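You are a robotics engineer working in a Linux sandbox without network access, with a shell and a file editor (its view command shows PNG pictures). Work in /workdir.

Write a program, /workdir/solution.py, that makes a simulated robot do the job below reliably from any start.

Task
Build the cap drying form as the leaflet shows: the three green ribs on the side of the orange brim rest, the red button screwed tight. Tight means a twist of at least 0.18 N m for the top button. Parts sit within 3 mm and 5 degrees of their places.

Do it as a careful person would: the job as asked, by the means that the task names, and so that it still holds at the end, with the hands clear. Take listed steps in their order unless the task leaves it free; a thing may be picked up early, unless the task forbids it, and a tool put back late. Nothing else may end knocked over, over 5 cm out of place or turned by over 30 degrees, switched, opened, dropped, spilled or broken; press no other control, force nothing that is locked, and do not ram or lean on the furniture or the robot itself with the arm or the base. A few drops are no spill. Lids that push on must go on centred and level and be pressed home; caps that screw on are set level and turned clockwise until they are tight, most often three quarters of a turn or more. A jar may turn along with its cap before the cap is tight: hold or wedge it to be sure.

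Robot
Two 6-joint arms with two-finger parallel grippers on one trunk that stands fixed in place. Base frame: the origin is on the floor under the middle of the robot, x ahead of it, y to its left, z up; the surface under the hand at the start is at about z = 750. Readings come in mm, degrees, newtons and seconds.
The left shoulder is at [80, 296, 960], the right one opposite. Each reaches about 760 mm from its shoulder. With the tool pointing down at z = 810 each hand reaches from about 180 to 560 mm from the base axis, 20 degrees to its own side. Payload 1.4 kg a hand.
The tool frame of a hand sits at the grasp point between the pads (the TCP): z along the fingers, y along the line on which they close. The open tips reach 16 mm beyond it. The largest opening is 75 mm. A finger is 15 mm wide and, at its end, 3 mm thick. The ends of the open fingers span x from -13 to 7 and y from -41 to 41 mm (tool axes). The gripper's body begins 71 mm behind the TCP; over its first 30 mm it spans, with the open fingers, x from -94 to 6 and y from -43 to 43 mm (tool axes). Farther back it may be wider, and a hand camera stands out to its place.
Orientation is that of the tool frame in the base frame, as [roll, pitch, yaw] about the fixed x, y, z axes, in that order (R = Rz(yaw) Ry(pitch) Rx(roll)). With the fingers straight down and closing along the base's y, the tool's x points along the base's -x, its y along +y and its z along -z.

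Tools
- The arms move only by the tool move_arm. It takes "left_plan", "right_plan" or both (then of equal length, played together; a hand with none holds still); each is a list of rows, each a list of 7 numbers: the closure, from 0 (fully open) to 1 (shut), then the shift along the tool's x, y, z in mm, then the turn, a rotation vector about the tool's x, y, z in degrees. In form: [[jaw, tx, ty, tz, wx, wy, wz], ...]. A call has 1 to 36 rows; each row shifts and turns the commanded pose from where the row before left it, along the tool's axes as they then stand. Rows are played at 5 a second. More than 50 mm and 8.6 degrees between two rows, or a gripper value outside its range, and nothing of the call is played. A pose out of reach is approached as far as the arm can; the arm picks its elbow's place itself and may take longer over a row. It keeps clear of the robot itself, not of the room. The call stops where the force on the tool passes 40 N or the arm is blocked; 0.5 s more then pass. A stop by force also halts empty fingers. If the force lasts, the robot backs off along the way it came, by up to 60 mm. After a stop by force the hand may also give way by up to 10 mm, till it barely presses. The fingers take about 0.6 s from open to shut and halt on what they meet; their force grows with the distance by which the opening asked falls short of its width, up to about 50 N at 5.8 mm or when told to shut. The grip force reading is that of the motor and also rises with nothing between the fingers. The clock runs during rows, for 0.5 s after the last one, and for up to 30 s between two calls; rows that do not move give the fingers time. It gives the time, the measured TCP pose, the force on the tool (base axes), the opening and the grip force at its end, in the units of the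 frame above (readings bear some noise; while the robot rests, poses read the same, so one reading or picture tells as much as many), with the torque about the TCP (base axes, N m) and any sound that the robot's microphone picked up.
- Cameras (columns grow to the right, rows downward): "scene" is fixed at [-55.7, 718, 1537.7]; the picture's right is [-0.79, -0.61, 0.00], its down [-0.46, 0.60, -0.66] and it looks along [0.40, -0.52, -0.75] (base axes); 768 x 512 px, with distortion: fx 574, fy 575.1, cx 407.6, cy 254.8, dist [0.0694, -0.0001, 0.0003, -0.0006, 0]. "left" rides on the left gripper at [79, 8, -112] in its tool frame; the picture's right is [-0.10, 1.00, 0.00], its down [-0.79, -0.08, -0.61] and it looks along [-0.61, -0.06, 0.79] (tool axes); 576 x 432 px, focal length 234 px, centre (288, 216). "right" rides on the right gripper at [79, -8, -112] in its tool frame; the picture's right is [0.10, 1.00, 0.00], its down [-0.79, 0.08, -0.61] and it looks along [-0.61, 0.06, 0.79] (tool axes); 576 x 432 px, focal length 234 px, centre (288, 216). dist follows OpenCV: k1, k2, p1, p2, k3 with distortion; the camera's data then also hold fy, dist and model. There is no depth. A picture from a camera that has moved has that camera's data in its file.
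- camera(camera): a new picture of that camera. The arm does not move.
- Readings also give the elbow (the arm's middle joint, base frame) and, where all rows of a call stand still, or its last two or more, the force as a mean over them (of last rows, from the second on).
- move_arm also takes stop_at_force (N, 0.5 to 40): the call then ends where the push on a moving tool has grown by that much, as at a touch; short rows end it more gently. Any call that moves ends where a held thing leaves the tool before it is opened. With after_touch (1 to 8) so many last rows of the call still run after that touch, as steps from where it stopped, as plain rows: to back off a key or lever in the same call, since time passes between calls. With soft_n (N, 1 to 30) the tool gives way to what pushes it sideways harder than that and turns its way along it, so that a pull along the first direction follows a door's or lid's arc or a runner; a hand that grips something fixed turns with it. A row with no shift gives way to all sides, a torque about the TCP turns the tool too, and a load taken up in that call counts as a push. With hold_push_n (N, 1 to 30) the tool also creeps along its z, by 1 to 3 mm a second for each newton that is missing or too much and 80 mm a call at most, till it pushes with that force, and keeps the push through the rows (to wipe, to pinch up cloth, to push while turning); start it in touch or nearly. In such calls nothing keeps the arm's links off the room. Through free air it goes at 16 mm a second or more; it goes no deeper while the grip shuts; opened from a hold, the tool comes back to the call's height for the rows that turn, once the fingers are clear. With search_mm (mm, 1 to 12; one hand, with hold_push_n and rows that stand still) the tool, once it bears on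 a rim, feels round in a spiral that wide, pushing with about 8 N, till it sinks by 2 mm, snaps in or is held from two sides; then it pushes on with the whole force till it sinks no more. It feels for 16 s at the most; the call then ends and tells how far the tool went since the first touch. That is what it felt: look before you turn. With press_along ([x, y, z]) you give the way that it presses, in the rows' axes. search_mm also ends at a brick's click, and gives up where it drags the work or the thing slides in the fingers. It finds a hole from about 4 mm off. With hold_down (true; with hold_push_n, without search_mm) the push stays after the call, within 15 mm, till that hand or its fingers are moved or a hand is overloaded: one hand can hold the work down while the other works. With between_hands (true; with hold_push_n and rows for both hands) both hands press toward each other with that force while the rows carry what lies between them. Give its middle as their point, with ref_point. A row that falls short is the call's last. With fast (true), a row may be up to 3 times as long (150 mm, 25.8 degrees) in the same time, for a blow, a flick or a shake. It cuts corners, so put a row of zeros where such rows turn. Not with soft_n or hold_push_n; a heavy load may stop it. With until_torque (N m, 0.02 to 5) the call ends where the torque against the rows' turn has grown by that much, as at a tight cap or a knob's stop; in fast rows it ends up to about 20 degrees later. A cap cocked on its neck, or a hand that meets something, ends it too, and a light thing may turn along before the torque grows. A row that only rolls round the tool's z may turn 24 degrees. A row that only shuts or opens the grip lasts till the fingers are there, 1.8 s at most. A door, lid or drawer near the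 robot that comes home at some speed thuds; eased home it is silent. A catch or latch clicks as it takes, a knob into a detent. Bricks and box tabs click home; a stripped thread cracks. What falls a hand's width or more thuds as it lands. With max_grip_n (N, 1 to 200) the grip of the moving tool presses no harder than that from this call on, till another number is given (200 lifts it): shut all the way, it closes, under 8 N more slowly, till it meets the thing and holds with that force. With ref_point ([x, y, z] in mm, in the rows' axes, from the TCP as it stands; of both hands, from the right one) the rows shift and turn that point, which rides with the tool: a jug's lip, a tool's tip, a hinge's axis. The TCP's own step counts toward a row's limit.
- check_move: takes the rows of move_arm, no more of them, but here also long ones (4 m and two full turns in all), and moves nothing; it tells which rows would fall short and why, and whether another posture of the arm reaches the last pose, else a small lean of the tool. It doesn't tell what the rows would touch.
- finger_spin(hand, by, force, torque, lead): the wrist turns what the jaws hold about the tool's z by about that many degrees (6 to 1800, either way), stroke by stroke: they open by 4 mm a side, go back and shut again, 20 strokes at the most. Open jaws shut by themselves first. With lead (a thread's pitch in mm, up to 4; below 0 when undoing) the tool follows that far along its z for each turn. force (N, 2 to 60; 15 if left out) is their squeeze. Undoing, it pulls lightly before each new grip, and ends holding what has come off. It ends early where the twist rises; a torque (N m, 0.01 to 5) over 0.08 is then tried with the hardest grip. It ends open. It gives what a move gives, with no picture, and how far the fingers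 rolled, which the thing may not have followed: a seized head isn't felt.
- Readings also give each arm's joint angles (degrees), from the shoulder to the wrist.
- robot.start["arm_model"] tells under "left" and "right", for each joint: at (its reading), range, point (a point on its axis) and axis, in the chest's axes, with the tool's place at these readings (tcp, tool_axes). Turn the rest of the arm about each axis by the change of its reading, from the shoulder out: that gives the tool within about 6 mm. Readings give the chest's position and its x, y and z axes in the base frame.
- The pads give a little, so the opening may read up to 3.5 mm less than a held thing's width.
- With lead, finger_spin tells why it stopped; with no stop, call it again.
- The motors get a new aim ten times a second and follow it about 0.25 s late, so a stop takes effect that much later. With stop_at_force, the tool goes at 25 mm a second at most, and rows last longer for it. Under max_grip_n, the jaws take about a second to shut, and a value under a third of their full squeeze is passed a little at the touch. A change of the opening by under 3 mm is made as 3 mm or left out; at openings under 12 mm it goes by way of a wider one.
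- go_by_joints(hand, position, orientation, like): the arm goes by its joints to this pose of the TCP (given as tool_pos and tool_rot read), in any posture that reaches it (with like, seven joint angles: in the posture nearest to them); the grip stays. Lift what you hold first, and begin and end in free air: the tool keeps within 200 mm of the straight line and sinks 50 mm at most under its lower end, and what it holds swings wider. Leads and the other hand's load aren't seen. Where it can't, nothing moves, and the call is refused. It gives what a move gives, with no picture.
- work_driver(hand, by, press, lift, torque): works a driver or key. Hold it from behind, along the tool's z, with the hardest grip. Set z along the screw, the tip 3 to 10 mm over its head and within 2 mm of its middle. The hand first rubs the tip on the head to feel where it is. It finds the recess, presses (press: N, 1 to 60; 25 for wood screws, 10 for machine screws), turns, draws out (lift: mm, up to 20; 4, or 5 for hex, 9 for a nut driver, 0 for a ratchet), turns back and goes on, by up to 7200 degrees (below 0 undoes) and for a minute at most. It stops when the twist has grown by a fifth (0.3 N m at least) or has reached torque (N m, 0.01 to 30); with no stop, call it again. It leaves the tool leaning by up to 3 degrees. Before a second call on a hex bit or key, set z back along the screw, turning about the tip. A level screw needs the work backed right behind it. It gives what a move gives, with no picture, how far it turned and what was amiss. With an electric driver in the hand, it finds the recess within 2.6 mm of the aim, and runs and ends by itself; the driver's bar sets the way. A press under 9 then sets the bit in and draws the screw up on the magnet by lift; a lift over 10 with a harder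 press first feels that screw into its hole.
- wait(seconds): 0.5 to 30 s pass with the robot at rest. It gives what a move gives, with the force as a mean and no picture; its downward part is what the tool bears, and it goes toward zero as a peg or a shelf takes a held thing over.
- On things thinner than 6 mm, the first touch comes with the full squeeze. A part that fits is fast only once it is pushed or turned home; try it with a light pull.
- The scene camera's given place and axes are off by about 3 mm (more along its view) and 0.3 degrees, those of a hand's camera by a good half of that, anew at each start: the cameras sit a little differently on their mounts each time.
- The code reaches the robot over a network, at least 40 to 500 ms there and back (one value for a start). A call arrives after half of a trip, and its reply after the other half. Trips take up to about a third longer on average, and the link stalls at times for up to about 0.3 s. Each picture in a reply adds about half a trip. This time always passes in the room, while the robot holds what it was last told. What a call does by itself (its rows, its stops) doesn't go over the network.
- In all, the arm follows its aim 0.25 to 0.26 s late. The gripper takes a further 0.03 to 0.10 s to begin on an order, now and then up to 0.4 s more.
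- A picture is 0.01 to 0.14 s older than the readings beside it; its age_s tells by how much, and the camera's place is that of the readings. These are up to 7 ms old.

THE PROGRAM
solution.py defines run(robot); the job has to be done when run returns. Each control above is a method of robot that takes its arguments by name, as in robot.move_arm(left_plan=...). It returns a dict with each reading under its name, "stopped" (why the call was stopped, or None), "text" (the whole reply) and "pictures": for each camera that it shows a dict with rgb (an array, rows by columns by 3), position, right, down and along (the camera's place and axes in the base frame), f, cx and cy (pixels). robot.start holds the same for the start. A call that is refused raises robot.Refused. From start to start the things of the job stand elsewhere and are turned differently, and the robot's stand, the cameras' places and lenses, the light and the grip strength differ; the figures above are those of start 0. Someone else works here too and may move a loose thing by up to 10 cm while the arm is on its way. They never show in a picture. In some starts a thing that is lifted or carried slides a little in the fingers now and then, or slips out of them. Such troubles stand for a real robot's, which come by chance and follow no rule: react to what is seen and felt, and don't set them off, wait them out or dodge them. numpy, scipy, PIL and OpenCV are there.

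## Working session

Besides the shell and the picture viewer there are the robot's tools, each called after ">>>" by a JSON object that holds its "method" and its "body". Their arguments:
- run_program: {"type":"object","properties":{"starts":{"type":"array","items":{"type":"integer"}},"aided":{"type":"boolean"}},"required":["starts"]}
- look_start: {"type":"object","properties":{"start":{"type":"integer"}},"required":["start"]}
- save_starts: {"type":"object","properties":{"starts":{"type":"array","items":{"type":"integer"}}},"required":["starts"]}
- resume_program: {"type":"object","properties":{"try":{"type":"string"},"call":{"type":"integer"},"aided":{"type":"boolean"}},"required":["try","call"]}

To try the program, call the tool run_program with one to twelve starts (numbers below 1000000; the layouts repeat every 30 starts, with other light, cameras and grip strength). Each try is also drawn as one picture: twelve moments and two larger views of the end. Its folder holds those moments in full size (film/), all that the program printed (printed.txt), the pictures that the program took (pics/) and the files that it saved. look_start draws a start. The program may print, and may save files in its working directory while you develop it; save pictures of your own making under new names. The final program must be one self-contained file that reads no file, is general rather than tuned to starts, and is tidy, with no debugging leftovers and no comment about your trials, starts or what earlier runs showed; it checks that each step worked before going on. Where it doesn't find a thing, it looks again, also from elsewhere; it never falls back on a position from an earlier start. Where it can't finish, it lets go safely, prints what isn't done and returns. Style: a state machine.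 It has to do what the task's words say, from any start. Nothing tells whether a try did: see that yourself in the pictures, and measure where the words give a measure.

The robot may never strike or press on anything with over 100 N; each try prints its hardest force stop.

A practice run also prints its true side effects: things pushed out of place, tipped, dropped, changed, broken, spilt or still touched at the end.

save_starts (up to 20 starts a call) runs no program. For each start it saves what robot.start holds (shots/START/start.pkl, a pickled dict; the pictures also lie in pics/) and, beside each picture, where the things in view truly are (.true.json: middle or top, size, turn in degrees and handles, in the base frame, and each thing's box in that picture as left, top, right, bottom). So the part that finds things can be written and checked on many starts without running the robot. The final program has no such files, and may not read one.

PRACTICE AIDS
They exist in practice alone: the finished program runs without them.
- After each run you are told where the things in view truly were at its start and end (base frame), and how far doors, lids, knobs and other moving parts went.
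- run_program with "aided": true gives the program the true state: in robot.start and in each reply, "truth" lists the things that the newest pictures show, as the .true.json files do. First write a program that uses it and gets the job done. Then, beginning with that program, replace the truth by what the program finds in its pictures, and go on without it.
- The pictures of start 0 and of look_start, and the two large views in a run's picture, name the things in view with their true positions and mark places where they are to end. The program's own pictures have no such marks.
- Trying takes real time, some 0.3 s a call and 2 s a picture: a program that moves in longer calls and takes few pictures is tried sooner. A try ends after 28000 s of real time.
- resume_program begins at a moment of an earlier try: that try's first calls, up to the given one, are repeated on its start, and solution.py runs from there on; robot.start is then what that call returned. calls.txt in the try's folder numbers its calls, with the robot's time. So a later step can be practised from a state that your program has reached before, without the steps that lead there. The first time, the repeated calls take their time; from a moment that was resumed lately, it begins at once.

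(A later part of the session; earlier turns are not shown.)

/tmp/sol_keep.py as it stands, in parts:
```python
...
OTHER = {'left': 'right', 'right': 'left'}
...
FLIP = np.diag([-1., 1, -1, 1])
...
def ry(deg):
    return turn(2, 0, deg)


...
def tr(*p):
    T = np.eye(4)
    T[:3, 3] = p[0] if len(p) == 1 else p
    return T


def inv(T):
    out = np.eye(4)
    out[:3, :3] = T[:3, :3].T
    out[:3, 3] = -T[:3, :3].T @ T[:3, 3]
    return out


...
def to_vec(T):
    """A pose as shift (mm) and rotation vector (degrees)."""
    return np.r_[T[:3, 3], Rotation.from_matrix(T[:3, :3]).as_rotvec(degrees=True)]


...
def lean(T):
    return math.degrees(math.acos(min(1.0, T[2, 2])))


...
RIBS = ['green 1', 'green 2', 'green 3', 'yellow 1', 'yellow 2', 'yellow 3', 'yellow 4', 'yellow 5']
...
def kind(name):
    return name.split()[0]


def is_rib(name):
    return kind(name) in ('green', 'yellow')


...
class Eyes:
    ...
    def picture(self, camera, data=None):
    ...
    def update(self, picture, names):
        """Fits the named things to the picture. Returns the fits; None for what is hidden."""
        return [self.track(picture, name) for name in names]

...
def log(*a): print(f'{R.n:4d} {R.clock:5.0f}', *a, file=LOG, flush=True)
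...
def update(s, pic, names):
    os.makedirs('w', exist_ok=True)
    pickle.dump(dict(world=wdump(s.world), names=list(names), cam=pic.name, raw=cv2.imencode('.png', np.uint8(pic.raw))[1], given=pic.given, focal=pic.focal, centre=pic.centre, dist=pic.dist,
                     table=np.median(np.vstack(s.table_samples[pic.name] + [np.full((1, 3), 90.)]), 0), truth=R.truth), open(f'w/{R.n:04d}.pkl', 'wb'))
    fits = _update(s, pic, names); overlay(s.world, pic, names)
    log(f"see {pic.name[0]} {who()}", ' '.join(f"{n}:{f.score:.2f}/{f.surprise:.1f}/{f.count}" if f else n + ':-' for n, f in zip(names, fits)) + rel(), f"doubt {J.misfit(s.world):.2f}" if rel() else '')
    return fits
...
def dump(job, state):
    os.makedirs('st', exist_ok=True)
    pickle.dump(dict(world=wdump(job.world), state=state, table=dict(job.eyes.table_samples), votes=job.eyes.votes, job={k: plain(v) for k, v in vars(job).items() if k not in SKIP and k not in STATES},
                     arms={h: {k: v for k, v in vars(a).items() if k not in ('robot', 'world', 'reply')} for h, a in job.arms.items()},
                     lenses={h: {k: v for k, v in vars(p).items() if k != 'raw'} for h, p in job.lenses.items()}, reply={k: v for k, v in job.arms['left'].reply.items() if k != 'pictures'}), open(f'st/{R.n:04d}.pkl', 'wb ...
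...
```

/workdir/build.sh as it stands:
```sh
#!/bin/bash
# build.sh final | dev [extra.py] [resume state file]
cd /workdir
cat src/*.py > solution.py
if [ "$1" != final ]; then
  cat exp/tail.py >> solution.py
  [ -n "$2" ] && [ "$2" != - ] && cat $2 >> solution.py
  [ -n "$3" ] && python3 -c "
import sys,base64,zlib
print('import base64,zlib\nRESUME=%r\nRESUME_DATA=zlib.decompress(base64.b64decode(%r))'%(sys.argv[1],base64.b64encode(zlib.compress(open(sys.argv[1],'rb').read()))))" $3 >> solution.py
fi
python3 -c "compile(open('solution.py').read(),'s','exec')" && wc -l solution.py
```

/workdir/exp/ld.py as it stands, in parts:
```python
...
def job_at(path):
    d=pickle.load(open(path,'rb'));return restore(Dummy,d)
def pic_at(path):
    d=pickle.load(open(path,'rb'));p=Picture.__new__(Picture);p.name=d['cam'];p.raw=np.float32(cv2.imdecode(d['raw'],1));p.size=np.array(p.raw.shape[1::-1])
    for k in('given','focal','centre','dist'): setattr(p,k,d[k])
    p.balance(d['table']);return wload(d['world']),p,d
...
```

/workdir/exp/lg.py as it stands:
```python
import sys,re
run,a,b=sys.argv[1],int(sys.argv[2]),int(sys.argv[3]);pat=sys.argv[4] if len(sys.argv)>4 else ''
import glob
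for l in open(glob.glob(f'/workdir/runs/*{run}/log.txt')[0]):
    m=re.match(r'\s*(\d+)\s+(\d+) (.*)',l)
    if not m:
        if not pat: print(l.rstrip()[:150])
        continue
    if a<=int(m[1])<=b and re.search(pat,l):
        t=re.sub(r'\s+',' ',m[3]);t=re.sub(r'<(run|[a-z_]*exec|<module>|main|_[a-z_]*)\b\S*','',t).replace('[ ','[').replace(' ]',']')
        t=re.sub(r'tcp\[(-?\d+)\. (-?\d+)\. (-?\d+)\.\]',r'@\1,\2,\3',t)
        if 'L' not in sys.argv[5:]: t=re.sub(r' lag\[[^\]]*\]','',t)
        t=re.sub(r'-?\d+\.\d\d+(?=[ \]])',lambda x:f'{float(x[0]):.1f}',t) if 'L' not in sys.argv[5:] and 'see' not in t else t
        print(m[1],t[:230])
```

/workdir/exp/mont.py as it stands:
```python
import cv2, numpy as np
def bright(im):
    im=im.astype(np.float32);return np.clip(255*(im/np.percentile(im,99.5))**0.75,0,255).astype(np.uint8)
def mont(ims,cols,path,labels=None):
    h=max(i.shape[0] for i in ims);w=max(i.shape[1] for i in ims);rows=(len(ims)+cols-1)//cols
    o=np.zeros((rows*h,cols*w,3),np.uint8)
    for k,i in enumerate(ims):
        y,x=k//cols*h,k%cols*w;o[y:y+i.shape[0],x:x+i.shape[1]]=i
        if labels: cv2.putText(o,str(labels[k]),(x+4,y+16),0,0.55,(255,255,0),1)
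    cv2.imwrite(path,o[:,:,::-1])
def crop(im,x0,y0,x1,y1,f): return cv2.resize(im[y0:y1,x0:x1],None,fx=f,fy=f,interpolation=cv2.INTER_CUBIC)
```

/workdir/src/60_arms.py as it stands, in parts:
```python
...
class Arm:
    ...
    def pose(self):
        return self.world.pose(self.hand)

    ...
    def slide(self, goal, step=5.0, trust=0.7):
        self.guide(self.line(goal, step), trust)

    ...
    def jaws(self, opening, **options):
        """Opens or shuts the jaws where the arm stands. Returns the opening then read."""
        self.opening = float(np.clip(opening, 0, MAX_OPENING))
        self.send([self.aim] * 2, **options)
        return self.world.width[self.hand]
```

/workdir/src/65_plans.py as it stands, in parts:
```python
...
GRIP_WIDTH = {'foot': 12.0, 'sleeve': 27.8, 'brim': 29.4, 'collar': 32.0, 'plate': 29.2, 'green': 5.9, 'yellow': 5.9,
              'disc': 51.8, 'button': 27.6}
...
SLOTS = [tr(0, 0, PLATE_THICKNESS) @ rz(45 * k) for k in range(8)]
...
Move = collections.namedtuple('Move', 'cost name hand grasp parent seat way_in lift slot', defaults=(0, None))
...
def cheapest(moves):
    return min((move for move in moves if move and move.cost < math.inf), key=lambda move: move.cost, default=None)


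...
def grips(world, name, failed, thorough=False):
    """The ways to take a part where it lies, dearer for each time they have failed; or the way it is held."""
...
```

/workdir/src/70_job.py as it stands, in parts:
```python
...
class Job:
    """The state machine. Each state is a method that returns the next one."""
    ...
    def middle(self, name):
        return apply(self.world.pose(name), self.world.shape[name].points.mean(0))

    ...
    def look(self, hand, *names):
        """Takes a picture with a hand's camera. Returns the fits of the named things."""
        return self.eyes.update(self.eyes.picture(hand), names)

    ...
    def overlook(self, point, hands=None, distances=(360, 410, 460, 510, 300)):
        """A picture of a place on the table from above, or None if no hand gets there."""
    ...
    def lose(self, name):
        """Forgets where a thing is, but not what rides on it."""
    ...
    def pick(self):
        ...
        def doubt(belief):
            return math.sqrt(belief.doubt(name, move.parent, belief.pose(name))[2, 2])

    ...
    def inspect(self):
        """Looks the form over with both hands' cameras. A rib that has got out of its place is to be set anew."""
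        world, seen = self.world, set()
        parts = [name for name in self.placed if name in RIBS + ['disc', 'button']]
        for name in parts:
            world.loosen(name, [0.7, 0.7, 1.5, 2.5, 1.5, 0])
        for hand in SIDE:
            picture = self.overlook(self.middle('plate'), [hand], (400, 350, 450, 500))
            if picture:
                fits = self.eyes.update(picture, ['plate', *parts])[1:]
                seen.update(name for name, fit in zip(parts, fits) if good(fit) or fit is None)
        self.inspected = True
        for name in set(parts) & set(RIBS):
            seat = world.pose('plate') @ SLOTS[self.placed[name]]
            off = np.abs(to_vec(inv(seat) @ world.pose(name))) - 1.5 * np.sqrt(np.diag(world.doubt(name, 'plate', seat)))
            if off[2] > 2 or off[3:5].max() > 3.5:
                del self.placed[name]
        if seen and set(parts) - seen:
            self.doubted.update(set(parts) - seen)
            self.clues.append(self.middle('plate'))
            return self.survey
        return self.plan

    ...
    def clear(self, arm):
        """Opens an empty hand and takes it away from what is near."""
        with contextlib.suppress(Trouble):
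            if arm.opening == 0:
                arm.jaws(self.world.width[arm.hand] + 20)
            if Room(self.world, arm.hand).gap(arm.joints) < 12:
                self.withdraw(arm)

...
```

```bash
cd /workdir; export OMP_NUM_THREADS=1 OPENBLAS_NUM_THREADS=1; ls runs/020_start40/st | tail -30 | head -14; cat > /tmp/a.py <<'E'
exec(open('/workdir/exp/ld.py').read())
import glob
fs=sorted(glob.glob('/workdir/runs/020_start40/w/*.pkl'))
j=job_at('/workdir/runs/020_start40/st/0980.pkl')
print(j.placed)
pl=dict(j.placed)
for f in fs:
    n=int(f[-8:-4])
    if n<690 or n>986: continue
    w,p,d=pic_at(f)
    row=[]
    for name in RIBS:
        if name in pl and w.parent.get(name)=='plate':
            seat=w.pose('plate')@SLOTS[pl[name]]
            v=to_vec(inv(seat)@w.pose(name)); sd=np.sqrt(np.diag(w.doubt(name,'plate',seat)))
            row.append(f"{name[0]}{name[-1]}:{v[2]:.1f}/{v[3]:.1f}/{v[4]:.1f}")
    print(n,d['cam'],' '.join(row))
j=job_at('/workdir/runs/020_start40/st/0985.pkl');w=j.world;print(j.placed)
for name in RIBS:
    seat=w.pose('plate')@SLOTS[pl[name]]
    print(name,to_vec(inv(seat)@w.pose(name)),np.sqrt(np.diag(w.doubt(name,'plate',seat))))
print([ (t['name'],t['centre'],t.get('turn'),t.get('size')) for t in d['truth']] if d['truth'] else None)
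E
python3 /tmp/a.py
```

```text
0750.pkl
0752.pkl
0760.pkl
0762.pkl
0770.pkl
0772.pkl
0780.pkl
0782.pkl
0790.pkl
0792.pkl
0800.pkl
0802.pkl
0810.pkl
0812.pkl
{'sleeve': None, 'brim': None, 'collar': None, 'plate': None, 'green 3': 5, 'green 2': 6, 'green 1': 7, 'yellow 3': 4, 'yellow 2': 3, 'yellow 5': 1, 'yellow 4': 0, 'yellow 1': 2, 'disc': None, 'button': None}
691 left g1:-0.8/-0.9/-1.2 g2:-1.2/-0.6/-1.5 g3:-0.8/0.4/-1.1 y1:-1.1/-2.5/-0.2 y2:-0.5/1.0/-0.8 y3:-1.5/0.8/-0.7 y4:-0.6/0.1/-0.1 y5:0.0/0.0/-0.0
693 right g1:-0.8/-0.9/-1.2 g2:-1.2/-0.6/-1.5 g3:-0.8/0.4/-1.1 y1:-1.1/-2.5/-0.2 y2:-0.5/1.0/-0.8 y3:-1.5/0.8/-0.7 y4:-0.6/0.1/-0.1 y5:0.0/0.0/-0.0
694 left g1:-0.8/-0.9/-1.2 g2:-1.2/-0.6/-1.5 g3:-0.8/0.4/-1.1 y1:-1.1/-2.5/-0.2 y2:-0.5/1.0/-0.8 y3:-1.5/0.8/-0.7 y4:-0.6/0.1/-0.1 y5:0.0/0.0/-0.0
696 left g1:-0.8/-0.9/-1.2 g2:-1.2/-0.6/-1.5 g3:-0.7/0.4/-1.1 y1:-1.1/-2.5/-0.2 y2:-0.5/1.0/-0.8 y3:-1.5/0.8/-0.7 y4:-0.6/0.1/-0.1 y5:0.0/0.0/-0.0
697 right g1:-0.8/-0.9/-1.2 g2:-1.2/-0.6/-1.5 g3:-0.7/0.4/-1.1 y1:-1.1/-2.5/-0.2 y2:-0.5/1.0/-0.8 y3:-1.5/0.8/-0.7 y4:-0.6/0.1/-0.1 y5:0.0/0.0/-0.0
707 left g1:-0.8/-0.9/-1.2 g2:-1.2/-0.6/-1.5 g3:-0.7/0.4/-1.1 y1:-1.1/-2.5/-0.2 y2:-0.5/1.0/-0.8 y3:-1.5/0.8/-0.7 y4:-0.6/0.1/-0.1 y5:0.0/0.0/-0.0
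708 left g1:-0.8/-1.1/-1.1 g2:-0.6/-0.3/-1.5 g3:-0.8/0.4/-1.3 y1:-1.1/-2.5/-0.1 y2:0.1/0.9/-0.7 y3:-1.8/0.8/-0.7 y4:0.5/-0.8/-0.6 y5:0.0/0.0/-0.0
717 left g1:-0.7/-1.1/-1.1 g2:-0.6/-0.3/-1.5 g3:-0.7/0.4/-1.3 y1:-1.1/-2.5/-0.1 y2:0.1/0.9/-0.7 y3:-1.8/0.8/-0.7 y4:0.5/-0.8/-0.6 y5:0.0/0.0/-0.0
718 left g1:-0.8/-1.2/-1.2 g2:-0.7/-0.3/-1.6 g3:-0.7/0.4/-1.4 y1:-1.0/-2.5/-0.1 y2:0.1/0.9/-0.7 y3:-2.0/0.8/-0.8 y4:0.6/-0.6/-0.7 y5:0.0/0.0/-0.0
727 left g1:-0.8/-1.2/-1.2 g2:-0.7/-0.3/-1.6 g3:-0.7/0.4/-1.4 y1:-1.0/-2.5/-0.2 y2:0.1/0.9/-0.7 y3:-2.0/0.8/-0.8 y4:0.6/-0.6/-0.7 y5:0.0/0.0/-0.0
728 left g1:-0.8/-1.3/-1.2 g2:-0.7/-0.3/-1.7 g3:-0.7/0.5/-1.4 y1:-1.0/-2.5/-0.1 y2:0.1/1.0/-0.7 y3:-2.1/0.8/-0.9 y4:0.7/-0.7/-0.7 y5:0.0/0.0/-0.0
737 left g1:-0.8/-1.3/-1.2 g2:-0.7/-0.3/-1.7 g3:-0.7/0.5/-1.4 y1:-1.0/-2.5/-0.1 y2:0.1/1.0/-0.7 y3:-2.1/0.8/-0.9 y4:0.6/-0.7/-0.7 y5:0.0/0.0/-0.0
738 left g1:-0.9/-1.4/-1.3 g2:-0.8/-0.3/-1.7 g3:-0.7/0.5/-1.5 y1:-0.9/-2.7/-0.1 y2:0.1/1.0/-0.6 y3:-2.2/0.9/-0.9 y4:0.6/-0.8/-0.7 y5:0.0/0.0/-0.0
747 left g1:-0.9/-1.4/-1.3 g2:-0.8/-0.3/-1.7 g3:-0.7/0.5/-1.5 y1:-0.9/-2.7/-0.1 y2:0.1/1.0/-0.6 y3:-2.2/0.9/-0.9 y4:0.6/-0.8/-0.7 y5:0.0/0.0/-0.0
748 left g1:-1.0/-1.5/-1.3 g2:-0.8/-0.3/-1.8 g3:-0.8/0.6/-1.6 y1:-0.9/-2.7/-0.1 y2:0.1/1.1/-0.6 y3:-2.2/0.9/-0.9 y4:0.7/-0.8/-0.7 y5:0.0/0.0/-0.0
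757 left g1:-1.0/-1.5/-1.3 g2:-0.8/-0.3/-1.8 g3:-0.8/0.6/-1.6 y1:-0.9/-2.7/-0.1 y2:0.1/1.1/-0.6 y3:-2.2/0.9/-0.9 y4:0.7/-0.8/-0.7 y5:0.0/0.0/-0.0
758 left g1:-1.1/-1.6/-1.3 g2:-0.9/-0.4/-1.8 g3:-0.8/0.6/-1.6 y1:-0.9/-2.7/-0.1 y2:0.1/1.1/-0.5 y3:-2.2/0.9/-0.9 y4:0.7/-0.8/-0.7 y5:0.0/0.0/-0.0
767 left g1:-1.1/-1.6/-1.3 g2:-0.9/-0.4/-1.8 g3:-0.8/0.6/-1.6 y1:-0.9/-2.7/-0.1 y2:0.1/1.1/-0.5 y3:-2.2/0.9/-0.9 y4:0.7/-0.8/-0.7 y5:0.0/0.0/-0.0
768 left g1:-1.1/-1.7/-1.4 g2:-0.9/-0.4/-1.9 g3:-0.9/0.6/-1.7 y1:-0.9/-2.7/-0.1 y2:0.1/1.1/-0.5 y3:-2.2/0.9/-0.9 y4:0.7/-0.8/-0.7 y5:0.0/0.0/-0.0
777 left g1:-1.1/-1.7/-1.4 g2:-0.9/-0.4/-1.9 g3:-0.9/0.6/-1.7 y1:-0.9/-2.7/-0.1 y2:0.1/1.1/-0.5 y3:-2.2/0.9/-0.9 y4:0.7/-0.8/-0.7 y5:0.0/0.0/-0.0
778 left g1:-1.2/-1.7/-1.4 g2:-1.0/-0.4/-1.9 g3:-0.9/0.6/-1.7 y1:-0.9/-2.7/-0.1 y2:0.1/1.2/-0.4 y3:-2.2/1.0/-0.9 y4:0.7/-0.8/-0.7 y5:0.0/0.0/-0.0
787 left g1:-1.2/-1.7/-1.4 g2:-1.0/-0.4/-1.9 g3:-0.9/0.7/-1.7 y1:-0.9/-2.7/-0.1 y2:0.1/1.2/-0.4 y3:-2.2/1.0/-0.9 y4:0.7/-0.8/-0.7 y5:0.0/0.0/-0.0
788 left g1:-1.3/-1.8/-1.5 g2:-1.0/-0.4/-2.0 g3:-1.0/0.7/-1.8 y1:-0.9/-2.7/-0.1 y2:0.1/1.2/-0.4 y3:-2.2/1.0/-0.9 y4:0.7/-0.9/-0.7 y5:0.0/0.0/-0.0
797 left g1:-1.3/-1.8/-1.5 g2:-1.1/-0.4/-2.0 g3:-1.0/0.7/-1.8 y1:-0.9/-2.7/-0.1 y2:0.1/1.2/-0.4 y3:-2.2/1.0/-0.9 y4:0.7/-0.9/-0.7 y5:0.0/0.0/-0.0
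798 left g1:-1.3/-1.8/-1.5 g2:-1.1/-0.4/-2.0 g3:-1.0/0.7/-1.8 y1:-0.9/-2.7/-0.0 y2:0.1/1.2/-0.3 y3:-2.2/1.0/-0.8 y4:0.7/-0.9/-0.6 y5:0.0/0.0/-0.0
807 left g1:-1.3/-1.8/-1.5 g2:-1.1/-0.4/-2.0 g3:-1.0/0.7/-1.8 y1:-0.9/-2.7/-0.0 y2:0.1/1.2/-0.3 y3:-2.2/1.0/-0.9 y4:0.7/-0.9/-0.6 y5:0.0/0.0/-0.0
808 left g1:-1.4/-1.9/-1.5 g2:-1.1/-0.4/-2.0 g3:-1.0/0.7/-1.9 y1:-1.0/-2.7/-0.0 y2:0.1/1.2/-0.3 y3:-2.2/1.0/-0.8 y4:0.6/-0.9/-0.6 y5:0.0/0.0/-0.0
817 left g1:-1.4/-1.9/-1.5 g2:-1.1/-0.4/-2.0 g3:-1.0/0.7/-1.9 y1:-1.0/-2.7/-0.0 y2:0.1/1.2/-0.3 y3:-2.2/1.0/-0.8 y4:0.6/-0.9/-0.6 y5:0.0/0.0/-0.0
818 left g1:-1.4/-1.9/-1.6 g2:-1.2/-0.4/-2.1 g3:-1.1/0.7/-1.9 y1:-1.0/-2.7/-0.0 y2:0.1/1.3/-0.3 y3:-2.2/1.0/-0.8 y4:0.6/-1.0/-0.6 y5:0.0/0.0/-0.0
879 left g1:-1.4/-1.9/-1.6 g2:-1.2/-0.4/-2.1 g3:-1.1/0.7/-1.9 y1:-1.0/-2.7/-0.0 y2:0.1/1.3/-0.3 y3:-2.2/1.0/-0.8 y4:0.6/-1.0/-0.6 y5:0.0/0.0/-0.0
880 left g1:-1.5/-1.9/-1.6 g2:-1.2/-0.4/-2.1 g3:-1.1/0.8/-1.9 y1:-1.0/-2.7/-0.0 y2:0.1/1.3/-0.3 y3:-2.2/1.0/-0.8 y4:0.6/-1.0/-0.7 y5:0.0/0.0/-0.0
941 left g1:-1.4/-1.9/-1.6 g2:-1.2/-0.4/-2.1 g3:-1.1/0.8/-1.9 y1:-1.0/-2.7/-0.0 y2:0.1/1.3/-0.3 y3:-2.2/1.0/-0.8 y4:0.6/-1.0/-0.7 y5:0.0/0.0/-0.0
942 left g1:-1.5/-2.0/-1.6 g2:-1.2/-0.5/-2.1 g3:-1.1/0.8/-2.0 y1:-1.0/-2.7/-0.0 y2:0.1/1.3/-0.2 y3:-2.2/1.0/-0.8 y4:0.6/-1.0/-0.7 y5:0.0/0.0/-0.0
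980 left g1:-1.5/-2.0/-1.6 g2:-1.2/-0.5/-2.1 g3:-1.1/0.8/-2.0 y1:-1.0/-2.7/-0.0 y2:0.1/1.3/-0.2 y3:-2.2/1.0/-0.8 y4:0.6/-1.0/-0.7 y5:0.0/0.0/-0.0
982 left g1:-1.3/-2.0/-1.5 g2:-1.4/-0.5/-2.3 g3:-1.2/0.8/-1.9 y1:-0.3/-2.8/-0.0 y2:0.0/1.7/0.4 y3:-2.3/1.0/-0.8 y4:0.5/-1.0/-0.7 y5:0.3/0.5/1.1
985 right g1:-1.3/-1.9/-1.5 g2:-1.6/-0.8/-1.8 g3:-2.2/-0.0/-1.7 y1:0.9/0.2/0.5 y2:0.1/1.1/-0.4 y3:-2.3/0.6/-0.9 y4:0.5/-1.0/-0.7 y5:0.4/0.5/1.1
{'sleeve': None, 'brim': None, 'collar': None, 'plate': None, 'green 3': 5, 'green 2': 6, 'green 1': 7, 'yellow 2': 3, 'yellow 5': 1, 'yellow 4': 0, 'yellow 1': 2, 'disc': None, 'button': None}
green 1 [ 1.53 -0.92 -1.48 -1.54 -1.3  -0.76] [0.4  0.75 0.96 1.17 0.66 0.17]
green 2 [ 1.12 -1.4  -1.5  -0.6  -1.66 -0.01] [0.38 0.35 0.66 0.4  0.56 0.11]
green 3 [ 1.07 -0.43 -1.1   0.27 -1.28 -0.47] [0.33 0.28 0.49 0.27 0.39 0.11]
yellow 1 [-0.05 -0.09  0.78  0.13  0.47  0.05] [0.45 0.66 1.03 0.82 0.66 0.25]
yellow 2 [ 1.35 -0.22  0.05  1.06 -0.41  0.21] [0.4  0.5  1.19 0.5  0.7  0.17]
yellow 3 [ 0.84 -1.38 -3.45  0.52 -1.49 -0.21] [0.37 0.4  0.72 0.27 1.01 0.14]
yellow 4 [-0.05 -0.17  0.51 -1.03 -0.7  -1.18] [0.9  0.96 1.55 2.61 1.54 0.37]
yellow 5 [ 0.15 -0.03  0.36  0.47  1.04 -0.02] [1.   1.01 1.6  2.69 1.7  0.34]
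[('form foot', [388.0, 230.0, 864.0], None, [150.0, 150.0, 227.0]), ('long sleeve', [388.0, 231.0, 791.0], None, [28.0, 27.0, 50.0]), ('brim rest', [372.0, 171.0, 832.0], None, [112.0, 153.0, 34.0]), ('short collar', [388.0, 230.0, 846.0], None, [32.0, 30.0, 16.0]), ('band plate', [388.0, 230.0, 872.0], None, [178.0, 178.0, 36.0]), ('crown disc', [388.0, 230.0, 964.0], None, [52.0, 51.0, 10.0]), ('green rib', [415.0, 185.0, 906.0], None, [71.0, 6.0, 104.0]), ('green rib', [375.0, 179.0, 906.0], None, [71.0, 6.0, 104.0]), ('green rib', [342.0, 202.0, 906.0], None, [71.0, 6.0, 104.0]), ('yellow rib', [400.0, 281.0, 907.0], None, [71.0, 6.0, 104.0]), ('yellow rib', [360.0, 275.0, 907.0], None, [71.0, 6.0, 104.0]), ('yellow rib', [336.0, 243.0, 906.0], None, [71.0, 6.0, 104.0]), ('yellow rib', [439.0, 218.0, 906.0], None, [71.0, 6.0, 104.0]), ('yellow rib', [433.0, 257.0, 907.0], None, [71.0, 6.0, 104.0]), ('top button', [388.0, 230.0, 978.0], None, [28.0, 28.0, 18.0]), ('rib board', [458.0, -19.0, 760.0], None, [200.0, 325.0, 21.0])]
```

```bash
cd /workdir; export OMP_NUM_THREADS=1 OPENBLAS_NUM_THREADS=1; cat exp/slip.py; python3 exp/lg.py 020_start42 236 293 | cut -c1-170 | grep -v 'check_things' | head -70; python3 exp/lg.py 020_start40 194 208 | cut -c1-170
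```

```text
exec(open('/workdir/exp/ld.py').read())
# in-hand changes of the believed pose of held parts
for d in sorted(glob.glob(f'/workdir/runs/{sys.argv[1]}_start*')):
    last={};out=[]
    for f in sorted(glob.glob(d+'/w/*.pkl')):
        w=pickle.load(open(f,'rb'))['world'];now={}
        for n,p in w['parent'].items():
            if p in SIDE:
                now[n]=w['base'][n]@from_vec(w['x'][w['block'][n]])
                if n in last:
                    v=to_vec(inv(last[n])@now[n])
                    if not PERIOD.get(n,360): v[5]=0
                    if np.abs(v[:3]).max()>2 or np.abs(v[3:]).max()>2.5: out.append(f"{f[-8:-4]} {n} {v.round(0).astype(int)}")
        last=now
    print(d[-12:],'; '.join(out))
236 see l sight<pick green 1:0.61/0.7/77 
237 l slide<pick n14 @268,80,831 F[0.7 -0.5 0.2] w28.2 
238 see l pick green 1:0.55/0.7/85 
239 l jaws<close_on n2 @267,80,831 F[-0.1 0.2 1.] w5.1 
240 l slide<pick n16 @265,82,860 F[-1.7 0.6 -1.3] w5.1 
240 === STATE carry green 1 left tilt10 lift0 slot7 cost7.2 cpu38
241 see l carry green 1:0.82/1.5/66 
242  TEXT move_arm stopped in row 5 (left hand): the held thing left the tool; the commanded pose is now the measured one left joints allow a turn about the tool's z of: 
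242 l travel<carry n26 @265,83,932 F[0. 0.5 -1.9] w0.0 stopped in row 5 (left hand): the held thing left the tool; the commanded pose is now the measured one
242 TROUBLE the left arm was stopped: stopped in row 5 (left hand): the held thing left the tool; the commanded pose is now the measured one
242 === STATE recover green 1 left tilt10 lift0 slot7 cost7.2 cpu38
243 l jaws<clear n2 @265,83,932 F[0.3 -0.2 0.6] w19.8 
243 === STATE survey green 1 left tilt10 lift0 slot7 cost7.2 cpu38
245 l travel<park n50 @250,430,1050 F[0.2 -0.6 0.] w19.8 
246 r travel<overlook n28 @229,38,986 F[-1.1 -0.3 0.3] w74.9 
248 r travel<overlook n15 @329,-95,982 F[-0.7 -0.6 0.1] w74.9 
250 r travel<overlook n13 @435,-61,974 F[-0.6 0.2 -0.2] w74.9 
252 r travel<park n26 @252,-423,1041 F[0.3 -0.2 -0.3] w74.9 
253 l travel<overlook n26 @394,205,983 F[-1.1 0.3 -1.2] w19.8 
255 l travel<overlook n21 @381,394,985 F[-0.8 0. -0.3] w19.8 
257 l travel<overlook n14 @249,348,989 F[-0.5 0. -0.1] w19.8 
259 l travel<overlook n20 @465,307,972 F[-0.4 0. -0.7] w19.8 
261 l travel<park n21 @251,431,1049 F[0.5 -0.2 0.4] w19.8 
262 r travel<overlook n29 @451,28,954 F[0.8 -0.1 0.9] w74.9 
264 r travel<overlook n19 @467,-210,967 F[2.3 -0.5 0.8] w74.9 
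266 r travel<overlook n15 @285,-211,985 F[0.3 -0.8 0.6] w74.9 
268 r travel<overlook n17 @269,37,972 F[-1.4 -0.8 -0.2] w74.9 
270 r travel<park n29 @252,-424,1042 F[0.9 0.6 -0.9] w74.9 
271 l travel<overlook n21 @233,445,984 F[0.1 -0.6 -0.2] w19.8 
274 l travel<overlook n57 @223,225,990 F[-0.7 -0.2 -0.6] w19.8 
276 l travel<overlook n31 @342,517,985 F[-0.4 -1.5 -1.1] w19.8 
278 l travel<park n15 @251,432,1049 F[0.1 0.4 0.5] w19.8 
279 r travel<overlook n29 @538,-48,952 F[-3.1 -1.9 -1.2] w74.9 
280  found green 1 0.8 [476. 654. 768.] -16
281 r travel<park n29 @252,-424,1044 F[0.9 -0.5 0.1] w74.9 
282 l travel<overlook n17 @448,544,972 F[1.4 0.2 0.2] w19.8 
284 l travel<overlook n10 @448,545,972 F[-1.7 -0.8 -0.2] w19.8 
286 l travel<park n18 @250,431,1047 F[0.4 -0.7 -0.1] w19.8 
287 r travel<overlook n31 @215,-55,984 F[-0.3 0.3 -0.1] w74.9 
289 r travel<overlook n17 @328,-95,985 F[-0.8 -0.2 0.1] w74.9 
290  found green 1 0.8 [288. 217. 743.] -110
291 r travel<park n23 @251,-424,1042 F[0.3 -0.1 0.1] w74.9 
292 l travel<overlook n31 @249,175,983 F[0.6 0. -0.1] w19.8 
293 === STATE plan green 1 left tilt10 lift0 slot7 cost7.2 cpu50
293 TROUBLE no way to bring the green part to its place
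293 === STATE recover cpu51
293 === STATE survey cpu51
194 see l sight<pick plate:0.88/1.4/355 
195 l slide<pick n14 @527,470,787 F[-1.5 -1.5 0.8] w58.8 
196 see l pick plate:0.85/1.7/314 
197 l jaws<close_on n2 @526,471,788 F[-0.4 -0.3 2.1] w29.7 
198 l slide<pick n16 @514,465,799 F[0.5 0.7 -2.6] w29.7 
198 === STATE carry plate left tilt48 lift0 slotNone cost6.8 cpu34
199 see l carry plate:0.88/1.2/340 
200  TEXT move_arm stopped in row 6 (left hand): the held thing left the tool; the commanded pose is now the measured one left joints allow a turn about the tool's z of: 
200 l travel<carry n31 @530,472,924 F[-0.3 -0.7 -1.9] w0.0 stopped in row 6 (left hand): the held thing left the tool; the commanded pose is now the measured one
200 TROUBLE the left arm was stopped: stopped in row 6 (left hand): the held thing left the tool; the commanded pose is now the measured one
200 === STATE recover plate left tilt48 lift0 slotNone cost6.8 cpu34
201 l jaws<clear n2 @530,471,923 F[-0.4 0. -0.6] w19.9 
201 === STATE survey plate left tilt48 lift0 slotNone cost6.8 cpu34
202 l travel<overlook n16 @458,435,980 F[0.5 0.4 -0.6] w19.9 
203 see l check_things<survey board:- 
203 see l check_things<survey foot:- 
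203 see l check_things<survey disc:- 
203 see l check_things<survey button:- 
203  found plate 0.9 [527. 466. 757.] 1
204 l travel<overlook n10 @444,429,969 F[1.7 -0.1 -0.7] w19.9 
205 see l check_things<survey board:- 
205 see l check_things<survey plate:0.87/0.3/324 
205 see l check_things<survey foot:0.97/1.2/27 
205 see l check_things<survey disc:- 
205 see l check_things<survey button:- 
205 === STATE plan plate left tilt48 lift0 slotNone cost6.8 cpu36
205 === STATE pick plate left tilt54 lift0 slotNone cost6.9 cpu36
206 l jaws<pick n2 @444,428,969 F[0.4 1.1 0.4] w59.1 
207 l travel<pick n21 @524,465,829 F[-0.4 0.1 1.] w59.1 
208 see l sight<pick plate:0.89/1.5/335 
```

```bash
cd /workdir; cat src/30_picture.py src/20_shapes.py; cat exp/dev.py exp/mo.py
```

```text
# ---------------------------------------------------------------- pictures

def tone(rgb):
    """Log brightness, redness and blueness of colours that are given relative to the table's."""
    r, g, b = np.moveaxis(np.log(np.maximum(rgb, 0) + 0.045), -1, 0)
    return np.stack([(r + g + b) / 3, r - g, b - g], -1)


def likeness(tones, low, high, soft):
    """How well tones lie in a paint's range: 1 inside, falling off outside."""
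    off = np.maximum(np.maximum(low - tones, tones - high), 0) / soft
    return np.exp(-0.5 * (off * off).sum(-1))


def doubled(normal):
    return np.c_[normal[:, 0] ** 2 - normal[:, 1] ** 2, 2 * normal[:, 0] * normal[:, 1]]


def grid(reach, step):
    steps = np.arange(-(reach // step), reach // step + 1) * step
    return np.stack(np.meshgrid(steps, steps), -1).reshape(-1, 2)


class Picture:
    def __init__(self, name, data):
        self.name = name
        self.raw = np.asarray(data['rgb'], np.float32)
        self.size = np.array(self.raw.shape[1::-1])
        self.focal = np.array([data['f'], data.get('fy', data['f'])], float)
        self.centre = np.array([data['cx'], data['cy']], float) - 0.5
        self.dist = np.asarray(data.get('dist', np.zeros(5)), float)
        u, _, v = np.linalg.svd(np.array([data['right'], data['down'], data['along']], float).T)
        self.given = tr(data['position'])
        self.given[:3, :3] = u @ v

    def balance(self, table_colour):
        self.rgb = cv2.GaussianBlur(self.raw, (0, 0), 0.5) / np.float32(table_colour)
        self.tones, self.masks = tone(cv2.GaussianBlur(self.rgb, (0, 0), 0.7)), {}
        dy, dx = np.gradient(self.tones, axis=(0, 1))
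        xx, yy, xy = (cv2.GaussianBlur((a * b).sum(-1), (0, 0), 1.0) for a, b in ((dx, dx), (dy, dy), (dx, dy)))
        self.grain = np.dstack([xx - yy, 2 * xy]) / (xx + yy + 0.02 ** 2)[..., None]

    def project(self, X):
        """Pixels of points in the camera's frame."""
        p = X[..., :2] / np.maximum(X[..., 2:], 1.0)
        if self.dist.any():
            k1, k2, p1, p2, k3 = self.dist
            x, y = p[..., 0], p[..., 1]
            r = np.minimum(x * x + y * y, 2.0)
            gain = 1 + r * (k1 + r * (k2 + r * k3))
            p = np.stack([x * gain + 2 * p1 * x * y + p2 * (r + 2 * x * x),
                          y * gain + p1 * (r + 2 * y * y) + 2 * p2 * x * y], -1)
        return p * self.focal + self.centre

    def ray(self, pixel):
        p = (np.asarray(pixel, float) - self.centre) / self.focal
        if self.dist.any():
            p = cv2.undistortPoints(p.reshape(1, 1, 2), np.eye(3), self.dist).ravel()
        return np.r_[p, 1.0]

    def inside(self, pixels, margin=4):
        return ((pixels >= margin) & (pixels < self.size - margin)).all(-1)

    def sample(self, image, pixels):
        flat = np.float32(pixels).reshape(len(pixels), -1, 2)
        out = cv2.remap(image, flat, None, cv2.INTER_LINEAR, borderMode=cv2.BORDER_REPLICATE)
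        return out.reshape(pixels.shape[:-1] + image.shape[2:])

    def mask(self, paint):
        if paint not in self.masks:
            self.masks[paint] = np.float32(likeness(self.tones, *np.float32(PAINT_RANGE[paint])))
        return self.masks[paint]

    def blobs(self, paints, joining):
        """(centre, area) of the patches that have one of these paints, with narrow gaps between them closed."""
        mask = cv2.morphologyEx(np.uint8(np.max([self.mask(paint) for paint in paints], 0) > 0.4), cv2.MORPH_OPEN,
                                np.ones((3, 3), np.uint8))
        mask = cv2.morphologyEx(mask, cv2.MORPH_CLOSE, np.ones((joining, joining), np.uint8))
        _, _, stats, centres = cv2.connectedComponentsWithStats(mask)
        return list(zip(centres[1:], stats[1:, cv2.CC_STAT_AREA]))

    def cues(self, paint, blur):
        """Per pixel: the edges' direction (as a doubled angle) and the slope of the paint's mask."""
        if (paint, blur) not in self.masks:
            slopes = np.gradient(cv2.GaussianBlur(self.mask(paint), (0, 0), blur))[::-1]
            grain = self.grain if blur < 2 else 1.3 * cv2.GaussianBlur(self.grain, (0, 0), blur / 2)
            self.masks[paint, blur] = np.dstack([grain, *((2.5 * blur + 1) * slope for slope in slopes)])
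        return self.masks[paint, blur]

    def rate_shifts(self, edges, warp, shifts, blur):
        """How well the edge points fit the picture when displaced by the warp and each of the shifts."""
        pick, total = np.arange(len(edges.index))[::len(edges.index) // 100 + 1], 0
        for paint in np.unique(edges.paint[pick]):
            some = pick[edges.paint[pick] == paint]
            cues = self.sample(self.cues(paint, blur), (edges.pixel + warp)[some, None] + shifts)
            direction = np.einsum('ijk,ik->ij', cues[..., :2], doubled(edges.normal[some])).clip(0) ** 2
            colour = np.einsum('ijk,ik->ij', cues[..., 2:], -edges.normal[some] * edges.bounding[some, None])
            total = total + (direction + 0.6 * colour.clip(-0.3, 0.8)).sum(0)
        return total / len(pick)

    def best_shifts(self, edges, reach, warps, count):
        """The displacements of the edge points, each a shift plus one of the warps, that fit the picture best."""
        shifts = grid(reach, 2.0)
        nearness = 1 - 0.2 * (shifts ** 2).sum(1) / reach ** 2
        scores, found = np.array([self.rate_shifts(edges, warp, shifts, 1.2) * nearness for warp in warps]), []
        top = scores.max()
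        while len(found) < count and scores.max() >= 0.8 * top > 0:
            w, k = np.unravel_index(scores.argmax(), scores.shape)
            found.append(warps[w] + shifts[k])
            scores[:, np.linalg.norm(shifts - shifts[k], axis=1) < 5] = -1
        return found

    def measure(self, edges, shift, spread):
        """For each model edge point: the offset along its normal of the likeliest edge, and how good that is."""
        count = int(min(2.5 * spread, 8) * 2) + 5
        offsets = np.arange(-count, count + 1) / 2
        across = (edges.pixel + shift)[:, None] + edges.normal[:, None] * offsets[:, None]
        lengthwise = (edges.normal[:, ::-1] * [1, -1])[:, None, None] * np.array([-1., 0, 1])[:, None]
        colours = self.sample(self.rgb, across[:, :, None] + lengthwise).mean(2)
        change = colours[:, 2:] - colours[:, :-2]
        grey = change.mean(-1)
        size = np.sqrt(grey ** 2 + 3 * ((change - grey[..., None]) ** 2).mean(-1))
        before, here, after = size[:, 2:-4], size[:, 3:-3], size[:, 4:-2]
        direction = np.einsum('ijk,ik->ij', self.sample(self.grain, across[:, 4:-4]), doubled(edges.normal))
        low, high, soft = np.moveaxis(PAINT_RANGE[edges.paint][:, :, None], 1, 0)
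        own, beyond = (likeness(tone(side), low, high, soft) for side in (colours[:, :-8], colours[:, 8:]))
        coloured = (edges.bounding & (edges.paint != PAINTS.index('metal')))[:, None]
        quality = (np.clip(1.4 * direction - 0.2, 0, 1) * ((here >= before) & (here > after))
                   * np.where(coloured, (0.4 + 0.6 * own) * (1 - 0.5 * beyond), 0.7))
        offsets = offsets[4:-4]
        strength = np.sqrt(here / (here.max(1, keepdims=True) + 1e-6))
        best = (quality * strength * np.exp(-0.5 * (offsets / spread) ** 2)).argmax(1)
        rows = np.arange(len(best))
        a, b, c = before[rows, best], here[rows, best], after[rows, best]
        fine = np.clip(0.25 * (a - c) / np.minimum(a - 2 * b + c, -1e-6), -0.3, 0.3)
        offset = offsets[best] + fine + (edges.normal * shift).sum(1) - PAINT_BIAS[edges.paint] * edges.bounding
        return offset, quality[rows, best] * (strength[rows, best] > 0.3)

# ---------------------------------------------------------------- shapes

def circle(r, n=40):
    a = np.arange(n) * 2 * np.pi / n
    return r * np.c_[np.cos(a), np.sin(a)]


def rectangle(x0, x1, y0, y1):
    return np.array([[x0, y0], [x1, y0], [x1, y1], [x0, y1]], float)


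def square(side):
    return rectangle(-side / 2, side / 2, -side / 2, side / 2)


def at_height(outline, z):
    return np.c_[outline, np.full(len(outline), float(z))]


def slab(outline, z0, z1):
    return np.vstack([at_height(outline, z0), at_height(outline, z1)])


def box(x0, x1, y0, y1, z0, z1):
    return slab(rectangle(x0, x1, y0, y1), z0, z1)


def rod(r, z0, z1, n=16):
    return slab(circle(r, n), z0, z1)


def normalised(v):
    return v / np.maximum(np.linalg.norm(v, axis=-1, keepdims=True), 1e-9)


class Solid:
    """A convex body, kept as its planes."""

    def __init__(self, corners):
        hull = ConvexHull(corners)
        self.corners, self.facets = hull.points[hull.vertices], hull.points[hull.simplices]
        self.planes = np.unique(np.round(hull.equations, 5), axis=0)
        self.centre = (self.corners.min(0) + self.corners.max(0)) / 2
        self.radius = np.linalg.norm(self.corners - self.centre, axis=1).max()

    def hides(self, eye, points, grow):
        """Which points are hidden from the eye by this body, grown by so many millimetres."""
        ray = points - eye
        t = np.clip(ray @ (self.centre - eye) / (ray * ray).sum(1), 0, 1)
        out = np.linalg.norm(eye + t[:, None] * ray - self.centre, axis=1) < self.radius + max(grow, 0)
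        if out.any():
            start = self.planes[:, :3] @ eye + self.planes[:, 3] - grow
            rate = ray[out] @ self.planes[:, :3].T
            rate[np.abs(rate) < 1e-9] = 1e-9
            t = -start / rate
            out[out] = np.where(rate < 0, t, 0).max(1).clip(0) < np.where(rate > 0, t, 1).min(1).clip(None, 1)
        return out

    def cloud(self, step):
        """Points all over the surface, about a step apart."""
        points = [self.corners]
        for a, b, c in self.facets:
            n = int(max(map(np.linalg.norm, (b - a, c - a, c - b))) * 2 / step) + 1
            i, j = np.triu_indices(n + 1)
            points.append(a + np.outer(i, b - a) / n + np.outer(j - i, c - a) / n)
        points = np.vstack(points)
        return points[np.union1d(np.unique(points // step, axis=0, return_index=True)[1], range(len(self.corners)))]

    def distance(self, points):
        """A lower bound of the points' distances from the body; negative inside it."""
        return (points @ self.planes[:, :3].T + self.planes[:, 3]).max(1)


class Shape:
    """What a thing looks like (points on its edges) and what room it takes (convex solids)."""

    def __init__(self):
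        self.solids, self.rows = [], np.zeros((0, 16))

    def solid(self, corners):
        self.solids.append(Solid(corners))
        return self

    def loft(self, rings, paint, place=np.eye(4), hole=False, use=None, sides=True, creases=True, step=2.5):
        """Adds the edges of the surface through anticlockwise rings, listed from the bottom up."""
        rings = np.array([apply(place, ring) for ring in rings])
        ahead = np.roll(rings, -1, axis=1)
        walls = normalised(np.cross(ahead[:-1] - rings[:-1], rings[1:] - rings[:-1])) * (-1 if hole else 1)
        cap = np.tile(place[:3, 2], (1, rings.shape[1], 1))
        faces = np.concatenate([-cap, walls, cap])
        edges = [(rings[k], ahead[k], faces[k], faces[k + 1]) for k in (range(len(rings)) if use is None else use)]
        if sides:
            edges += [(rings[k], rings[k + 1], np.roll(walls[k], 1, axis=0), walls[k]) for k in range(len(walls))]
        rows = []
        for a, b, first, second in (edge for group in edges for edge in zip(*group)):
            length = np.linalg.norm(b - a)
            n = int(length / step + 0.61) or 1
            sharp = creases and first @ second < 0.8
            for t in (np.arange(n) + 0.5) / n:
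                rows.append(np.r_[a + t * (b - a), (b - a) / length, first, second, sharp, hole,
                                  PAINTS.index(paint), length / n])
        return self.extend(rows)

    def prism(self, outline, z0, z1, paint, **options):
        return self.loft([at_height(outline, z0), at_height(outline, z1)], paint, **options)

    def lathe(self, profile, paint, n=40, **options):
        return self.loft([at_height(circle(r, n), z) for r, z in profile], paint, **options)

    def include(self, other, place):
        """Adds all of another shape."""
        for solid in other.solids:
            self.solid(apply(place, solid.corners))
        turned = (vectors @ place[:3, :3].T for vectors in (other.along, other.first, other.second))
        return self.extend(np.hstack([apply(place, other.points), *turned, other.rows[:, 12:]]))

    def extend(self, rows):
        rows = self.rows = np.vstack([self.rows, rows])
        self.points, self.along, self.first, self.second = (rows[:, k:k + 3] for k in (0, 3, 6, 9))
        self.sharp, self.hole = rows[:, 12] > 0, rows[:, 13] > 0
        self.paint, self.length = rows[:, 14].astype(int), rows[:, 15]
        return self

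NAMES={'form foot':'foot','long sleeve':'sleeve','short collar':'collar','crown disc':'disc','top button':'button','band plate':'plate','brim rest':'brim','green rib':'green','yellow rib':'yellow','rib board':'board'}
def truth_poses(tt):
    out={};ribs=[]
    for t in tt:
        n=NAMES.get(t['name'])
        if n is None: continue
        T=tr(t['centre'][0],t['centre'][1],t['foot_top_z'][0])@rz(t['yaw'])
        if n in('green','yellow'): ribs.append((n,T@tr(-52.5,0,12)));continue
        if n=='brim': T=T@rz(-90)@tr(-61.5,0,0)
        out[n]=T
    if 'board' not in out and ribs:
        out['board']=min((T for n,T in ribs if n=='green'),key=lambda T:T[0,3])@inv(HOLDERS[0])
    if 'board' in out:
        for n,H in zip(RIBS,HOLDERS): out[n]=out['board']@H
    return out
def bright(im):
    im=im.astype(np.float32);return np.clip(255*(im/np.percentile(im,99.5))**0.75,0,255).astype(np.uint8)
def draw(w,pic,names,f=2,solids=False):
    im=cv2.resize(bright(pic.raw),None,fx=f,fy=f,interpolation=cv2.INTER_CUBIC);C=w.camera(pic)[0];oc=w.occluders()
    for n in names:
        e=w.edges(w.shape[n],w.pose(n),pic,C,oc)
        if len(e.index)==0: continue
        off,q=pic.measure(e,np.zeros(2),1.0)
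        for p,o,qq in zip(e.pixel,off,q):
            cv2.circle(im,tuple(np.int32(((p+.5)*f-.5)*8)),7,(0,255,0) if abs(o)<.8 and qq>.2 else (255,0,0),-1,cv2.LINE_AA,3)
    if solids:
        for o,F,s,m in oc:
            X=apply(inv(C)@F,s.corners)
            if o in SIDE and X[:,2].min()>10: cv2.polylines(im,[cv2.convexHull(np.int32((pic.project(X)+.5)*f))],True,(0,255,255),1)
    return im
import sys,glob,cv2;sys.path.insert(0,'/workdir/exp')
from mont import *
# mo.py run scale x0,y0,x1,y1|- cols calls...
run,f,box,cols=sys.argv[1],float(sys.argv[2]),sys.argv[3],int(sys.argv[4]);d=glob.glob(f'/workdir/runs/*{run}')[0];ims=[]
for c in sys.argv[5:]:
    im=cv2.imread(f'{d}/ov/{int(c):04d}.jpg')[:,:,::-1]
    if box!='-': x0,y0,x1,y1=map(int,box.split(','));im=im[2*y0:2*y1,2*x0:2*x1]
    ims.append(cv2.resize(im,None,fx=f/2,fy=f/2,interpolation=cv2.INTER_AREA))
mont(ims,cols,'/workdir/v/m.png',sys.argv[5:])
```

```bash
cd /workdir; export OMP_NUM_THREADS=1 OPENBLAS_NUM_THREADS=1; ls runs/020_start42/ov | sed -n '60,120p' | tr '\n' ' '; python3 exp/mo.py 020_start42 1 - 2 247 269 275 293; ls runs/020_start42/st | tail -20 | tr '\n' ' '
```

```text
0164.jpg 0165.jpg 0175.jpg 0179.jpg 0181.jpg 0183.jpg 0186.jpg 0188.jpg 0190.jpg 0200.jpg 0204.jpg 0206.jpg 0208.jpg 0211.jpg 0214.jpg 0217.jpg 0218.jpg 0220.jpg 0221.jpg 0230.jpg 0234.jpg 0236.jpg 0238.jpg 0241.jpg 0247.jpg 0249.jpg 0251.jpg 0254.jpg 0256.jpg 0258.jpg 0260.jpg 0263.jpg 0265.jpg 0267.jpg 0269.jpg 0272.jpg 0275.jpg 0277.jpg 0280.jpg 0283.jpg 0285.jpg 0288.jpg 0290.jpg 0293.jpg 0295.jpg 0297.jpg 0299.jpg 0301.jpg 0303.jpg 0305.jpg 0307.jpg 0199.pkl 0200.pkl 0210.pkl 0213.pkl 0221.pkl 0223.pkl 0224.pkl 0229.pkl 0230.pkl 0240.pkl 0242.pkl 0243.pkl 0293.pkl 0295.pkl 0297.pkl 0299.pkl 0301.pkl 0303.pkl 0305.pkl 0307.pkl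 
```

View /workdir/v/m.png

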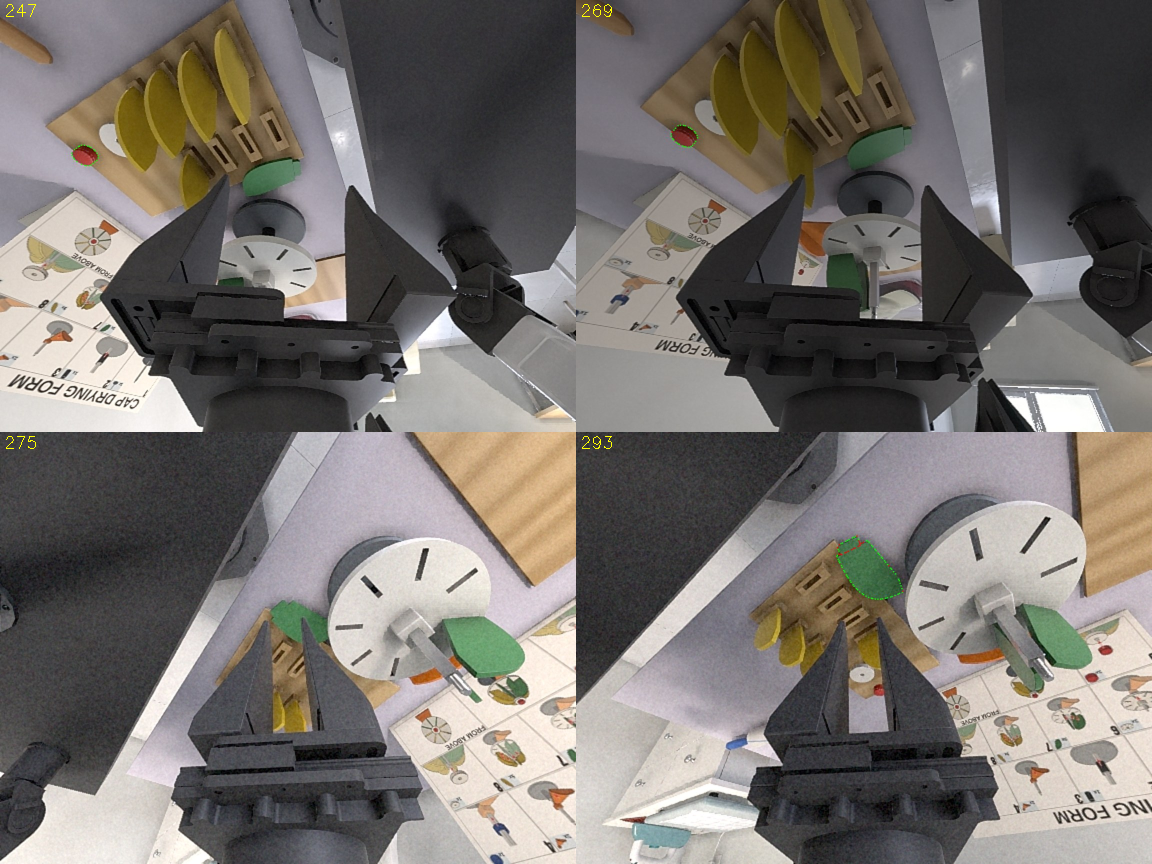

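```bash
cd /workdir; export OMP_NUM_THREADS=1 OPENBLAS_NUM_THREADS=1
python3 - <<'E'
import re
s=open('src/70_job.py').read()
old="""            off = np.abs(to_vec(inv(seat) @ world.pose(name))) - 1.5 * np.sqrt(np.diag(world.doubt(name, 'plate', seat)))
            if off[2] > 2 or off[3:5].max() > 3.5:
"""
new="""            off, doubt = to_vec(inv(seat) @ world.pose(name)), 1.5 * np.sqrt(np.diag(world.doubt(name, 'plate', seat)))
            if off[2] > 2 + doubt[2] or (np.abs(off) > 3.5 + doubt)[3:5].any():
"""
assert old in s
open('src/70_job.py','w').write(s.replace(old,new))
E
cat > exp/x5.py <<'E'

def STOP(job, name):
    if name != 'plan': return False
    w = job.world; rnd = np.random.default_rng(int(abs(w.pose('foot')[0, 3]) * 100))
    ribs = [['green 2', 'yellow 5', 'yellow 2'], ['green 1', 'yellow 1', 'yellow 3'], ['green 3', 'yellow 2', 'yellow 4']][rnd.integers(3)]
    for n in ['button', 'collar'] + ribs + ['sleeve', 'brim']:
        try:
            g = cheapest(g._replace(cost=g.cost + (0 if is_rib(n) else abs(lean(g.grasp @ FLIP) - 45) / 10)) for g in grips(w, n, job.failed))
            if not g: log('nogrip', n); continue
            job.move = Move(0, n, g.hand, g.grasp, 'foot', np.eye(4), np.eye(4))
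            Job.pick(job); arm = job.arms[g.hand]; job.look(g.hand, n)
            arm.slide(tr(*rnd.normal(0, 6, 2), rnd.uniform(30, 70)) @ arm.pose @ ry(rnd.normal(0, 4)), step=12)
            log('DROP', n, w.pose(n)[:3, 3]); dump(job, 'drop')
            c = job.middle(n); arm.jaws(GRIP_WIDTH[kind(n)] + 14); job.lose(n); job.clues.clear()
            job.look(g.hand, 'board')
            for h in (g.hand, OTHER[g.hand]):
                p = job.overlook(c, [h], (280, 330, 380, 430))
                if p: job.eyes.update(p, ['board'])
            job.eyes.update(job.eyes.picture('scene'), ['board'])
            log('TRUTH', n, [(t['name'], t['centre'], t.get('yaw'), t['size']) for t in R.truth if NAMES.get(t['name']) == kind(n)])
        except Trouble as e:
            log('TROUBLE', e)
            for a in job.arms.values(): job.clear(a)
    return True
NAMES={'form foot':'foot','long sleeve':'sleeve','short collar':'collar','crown disc':'disc','top button':'button','band plate':'plate','brim rest':'brim','green rib':'green','yellow rib':'yellow','rib board':'board'}
E
./build.sh dev exp/x5.py
```

```text
2463 solution.py
```

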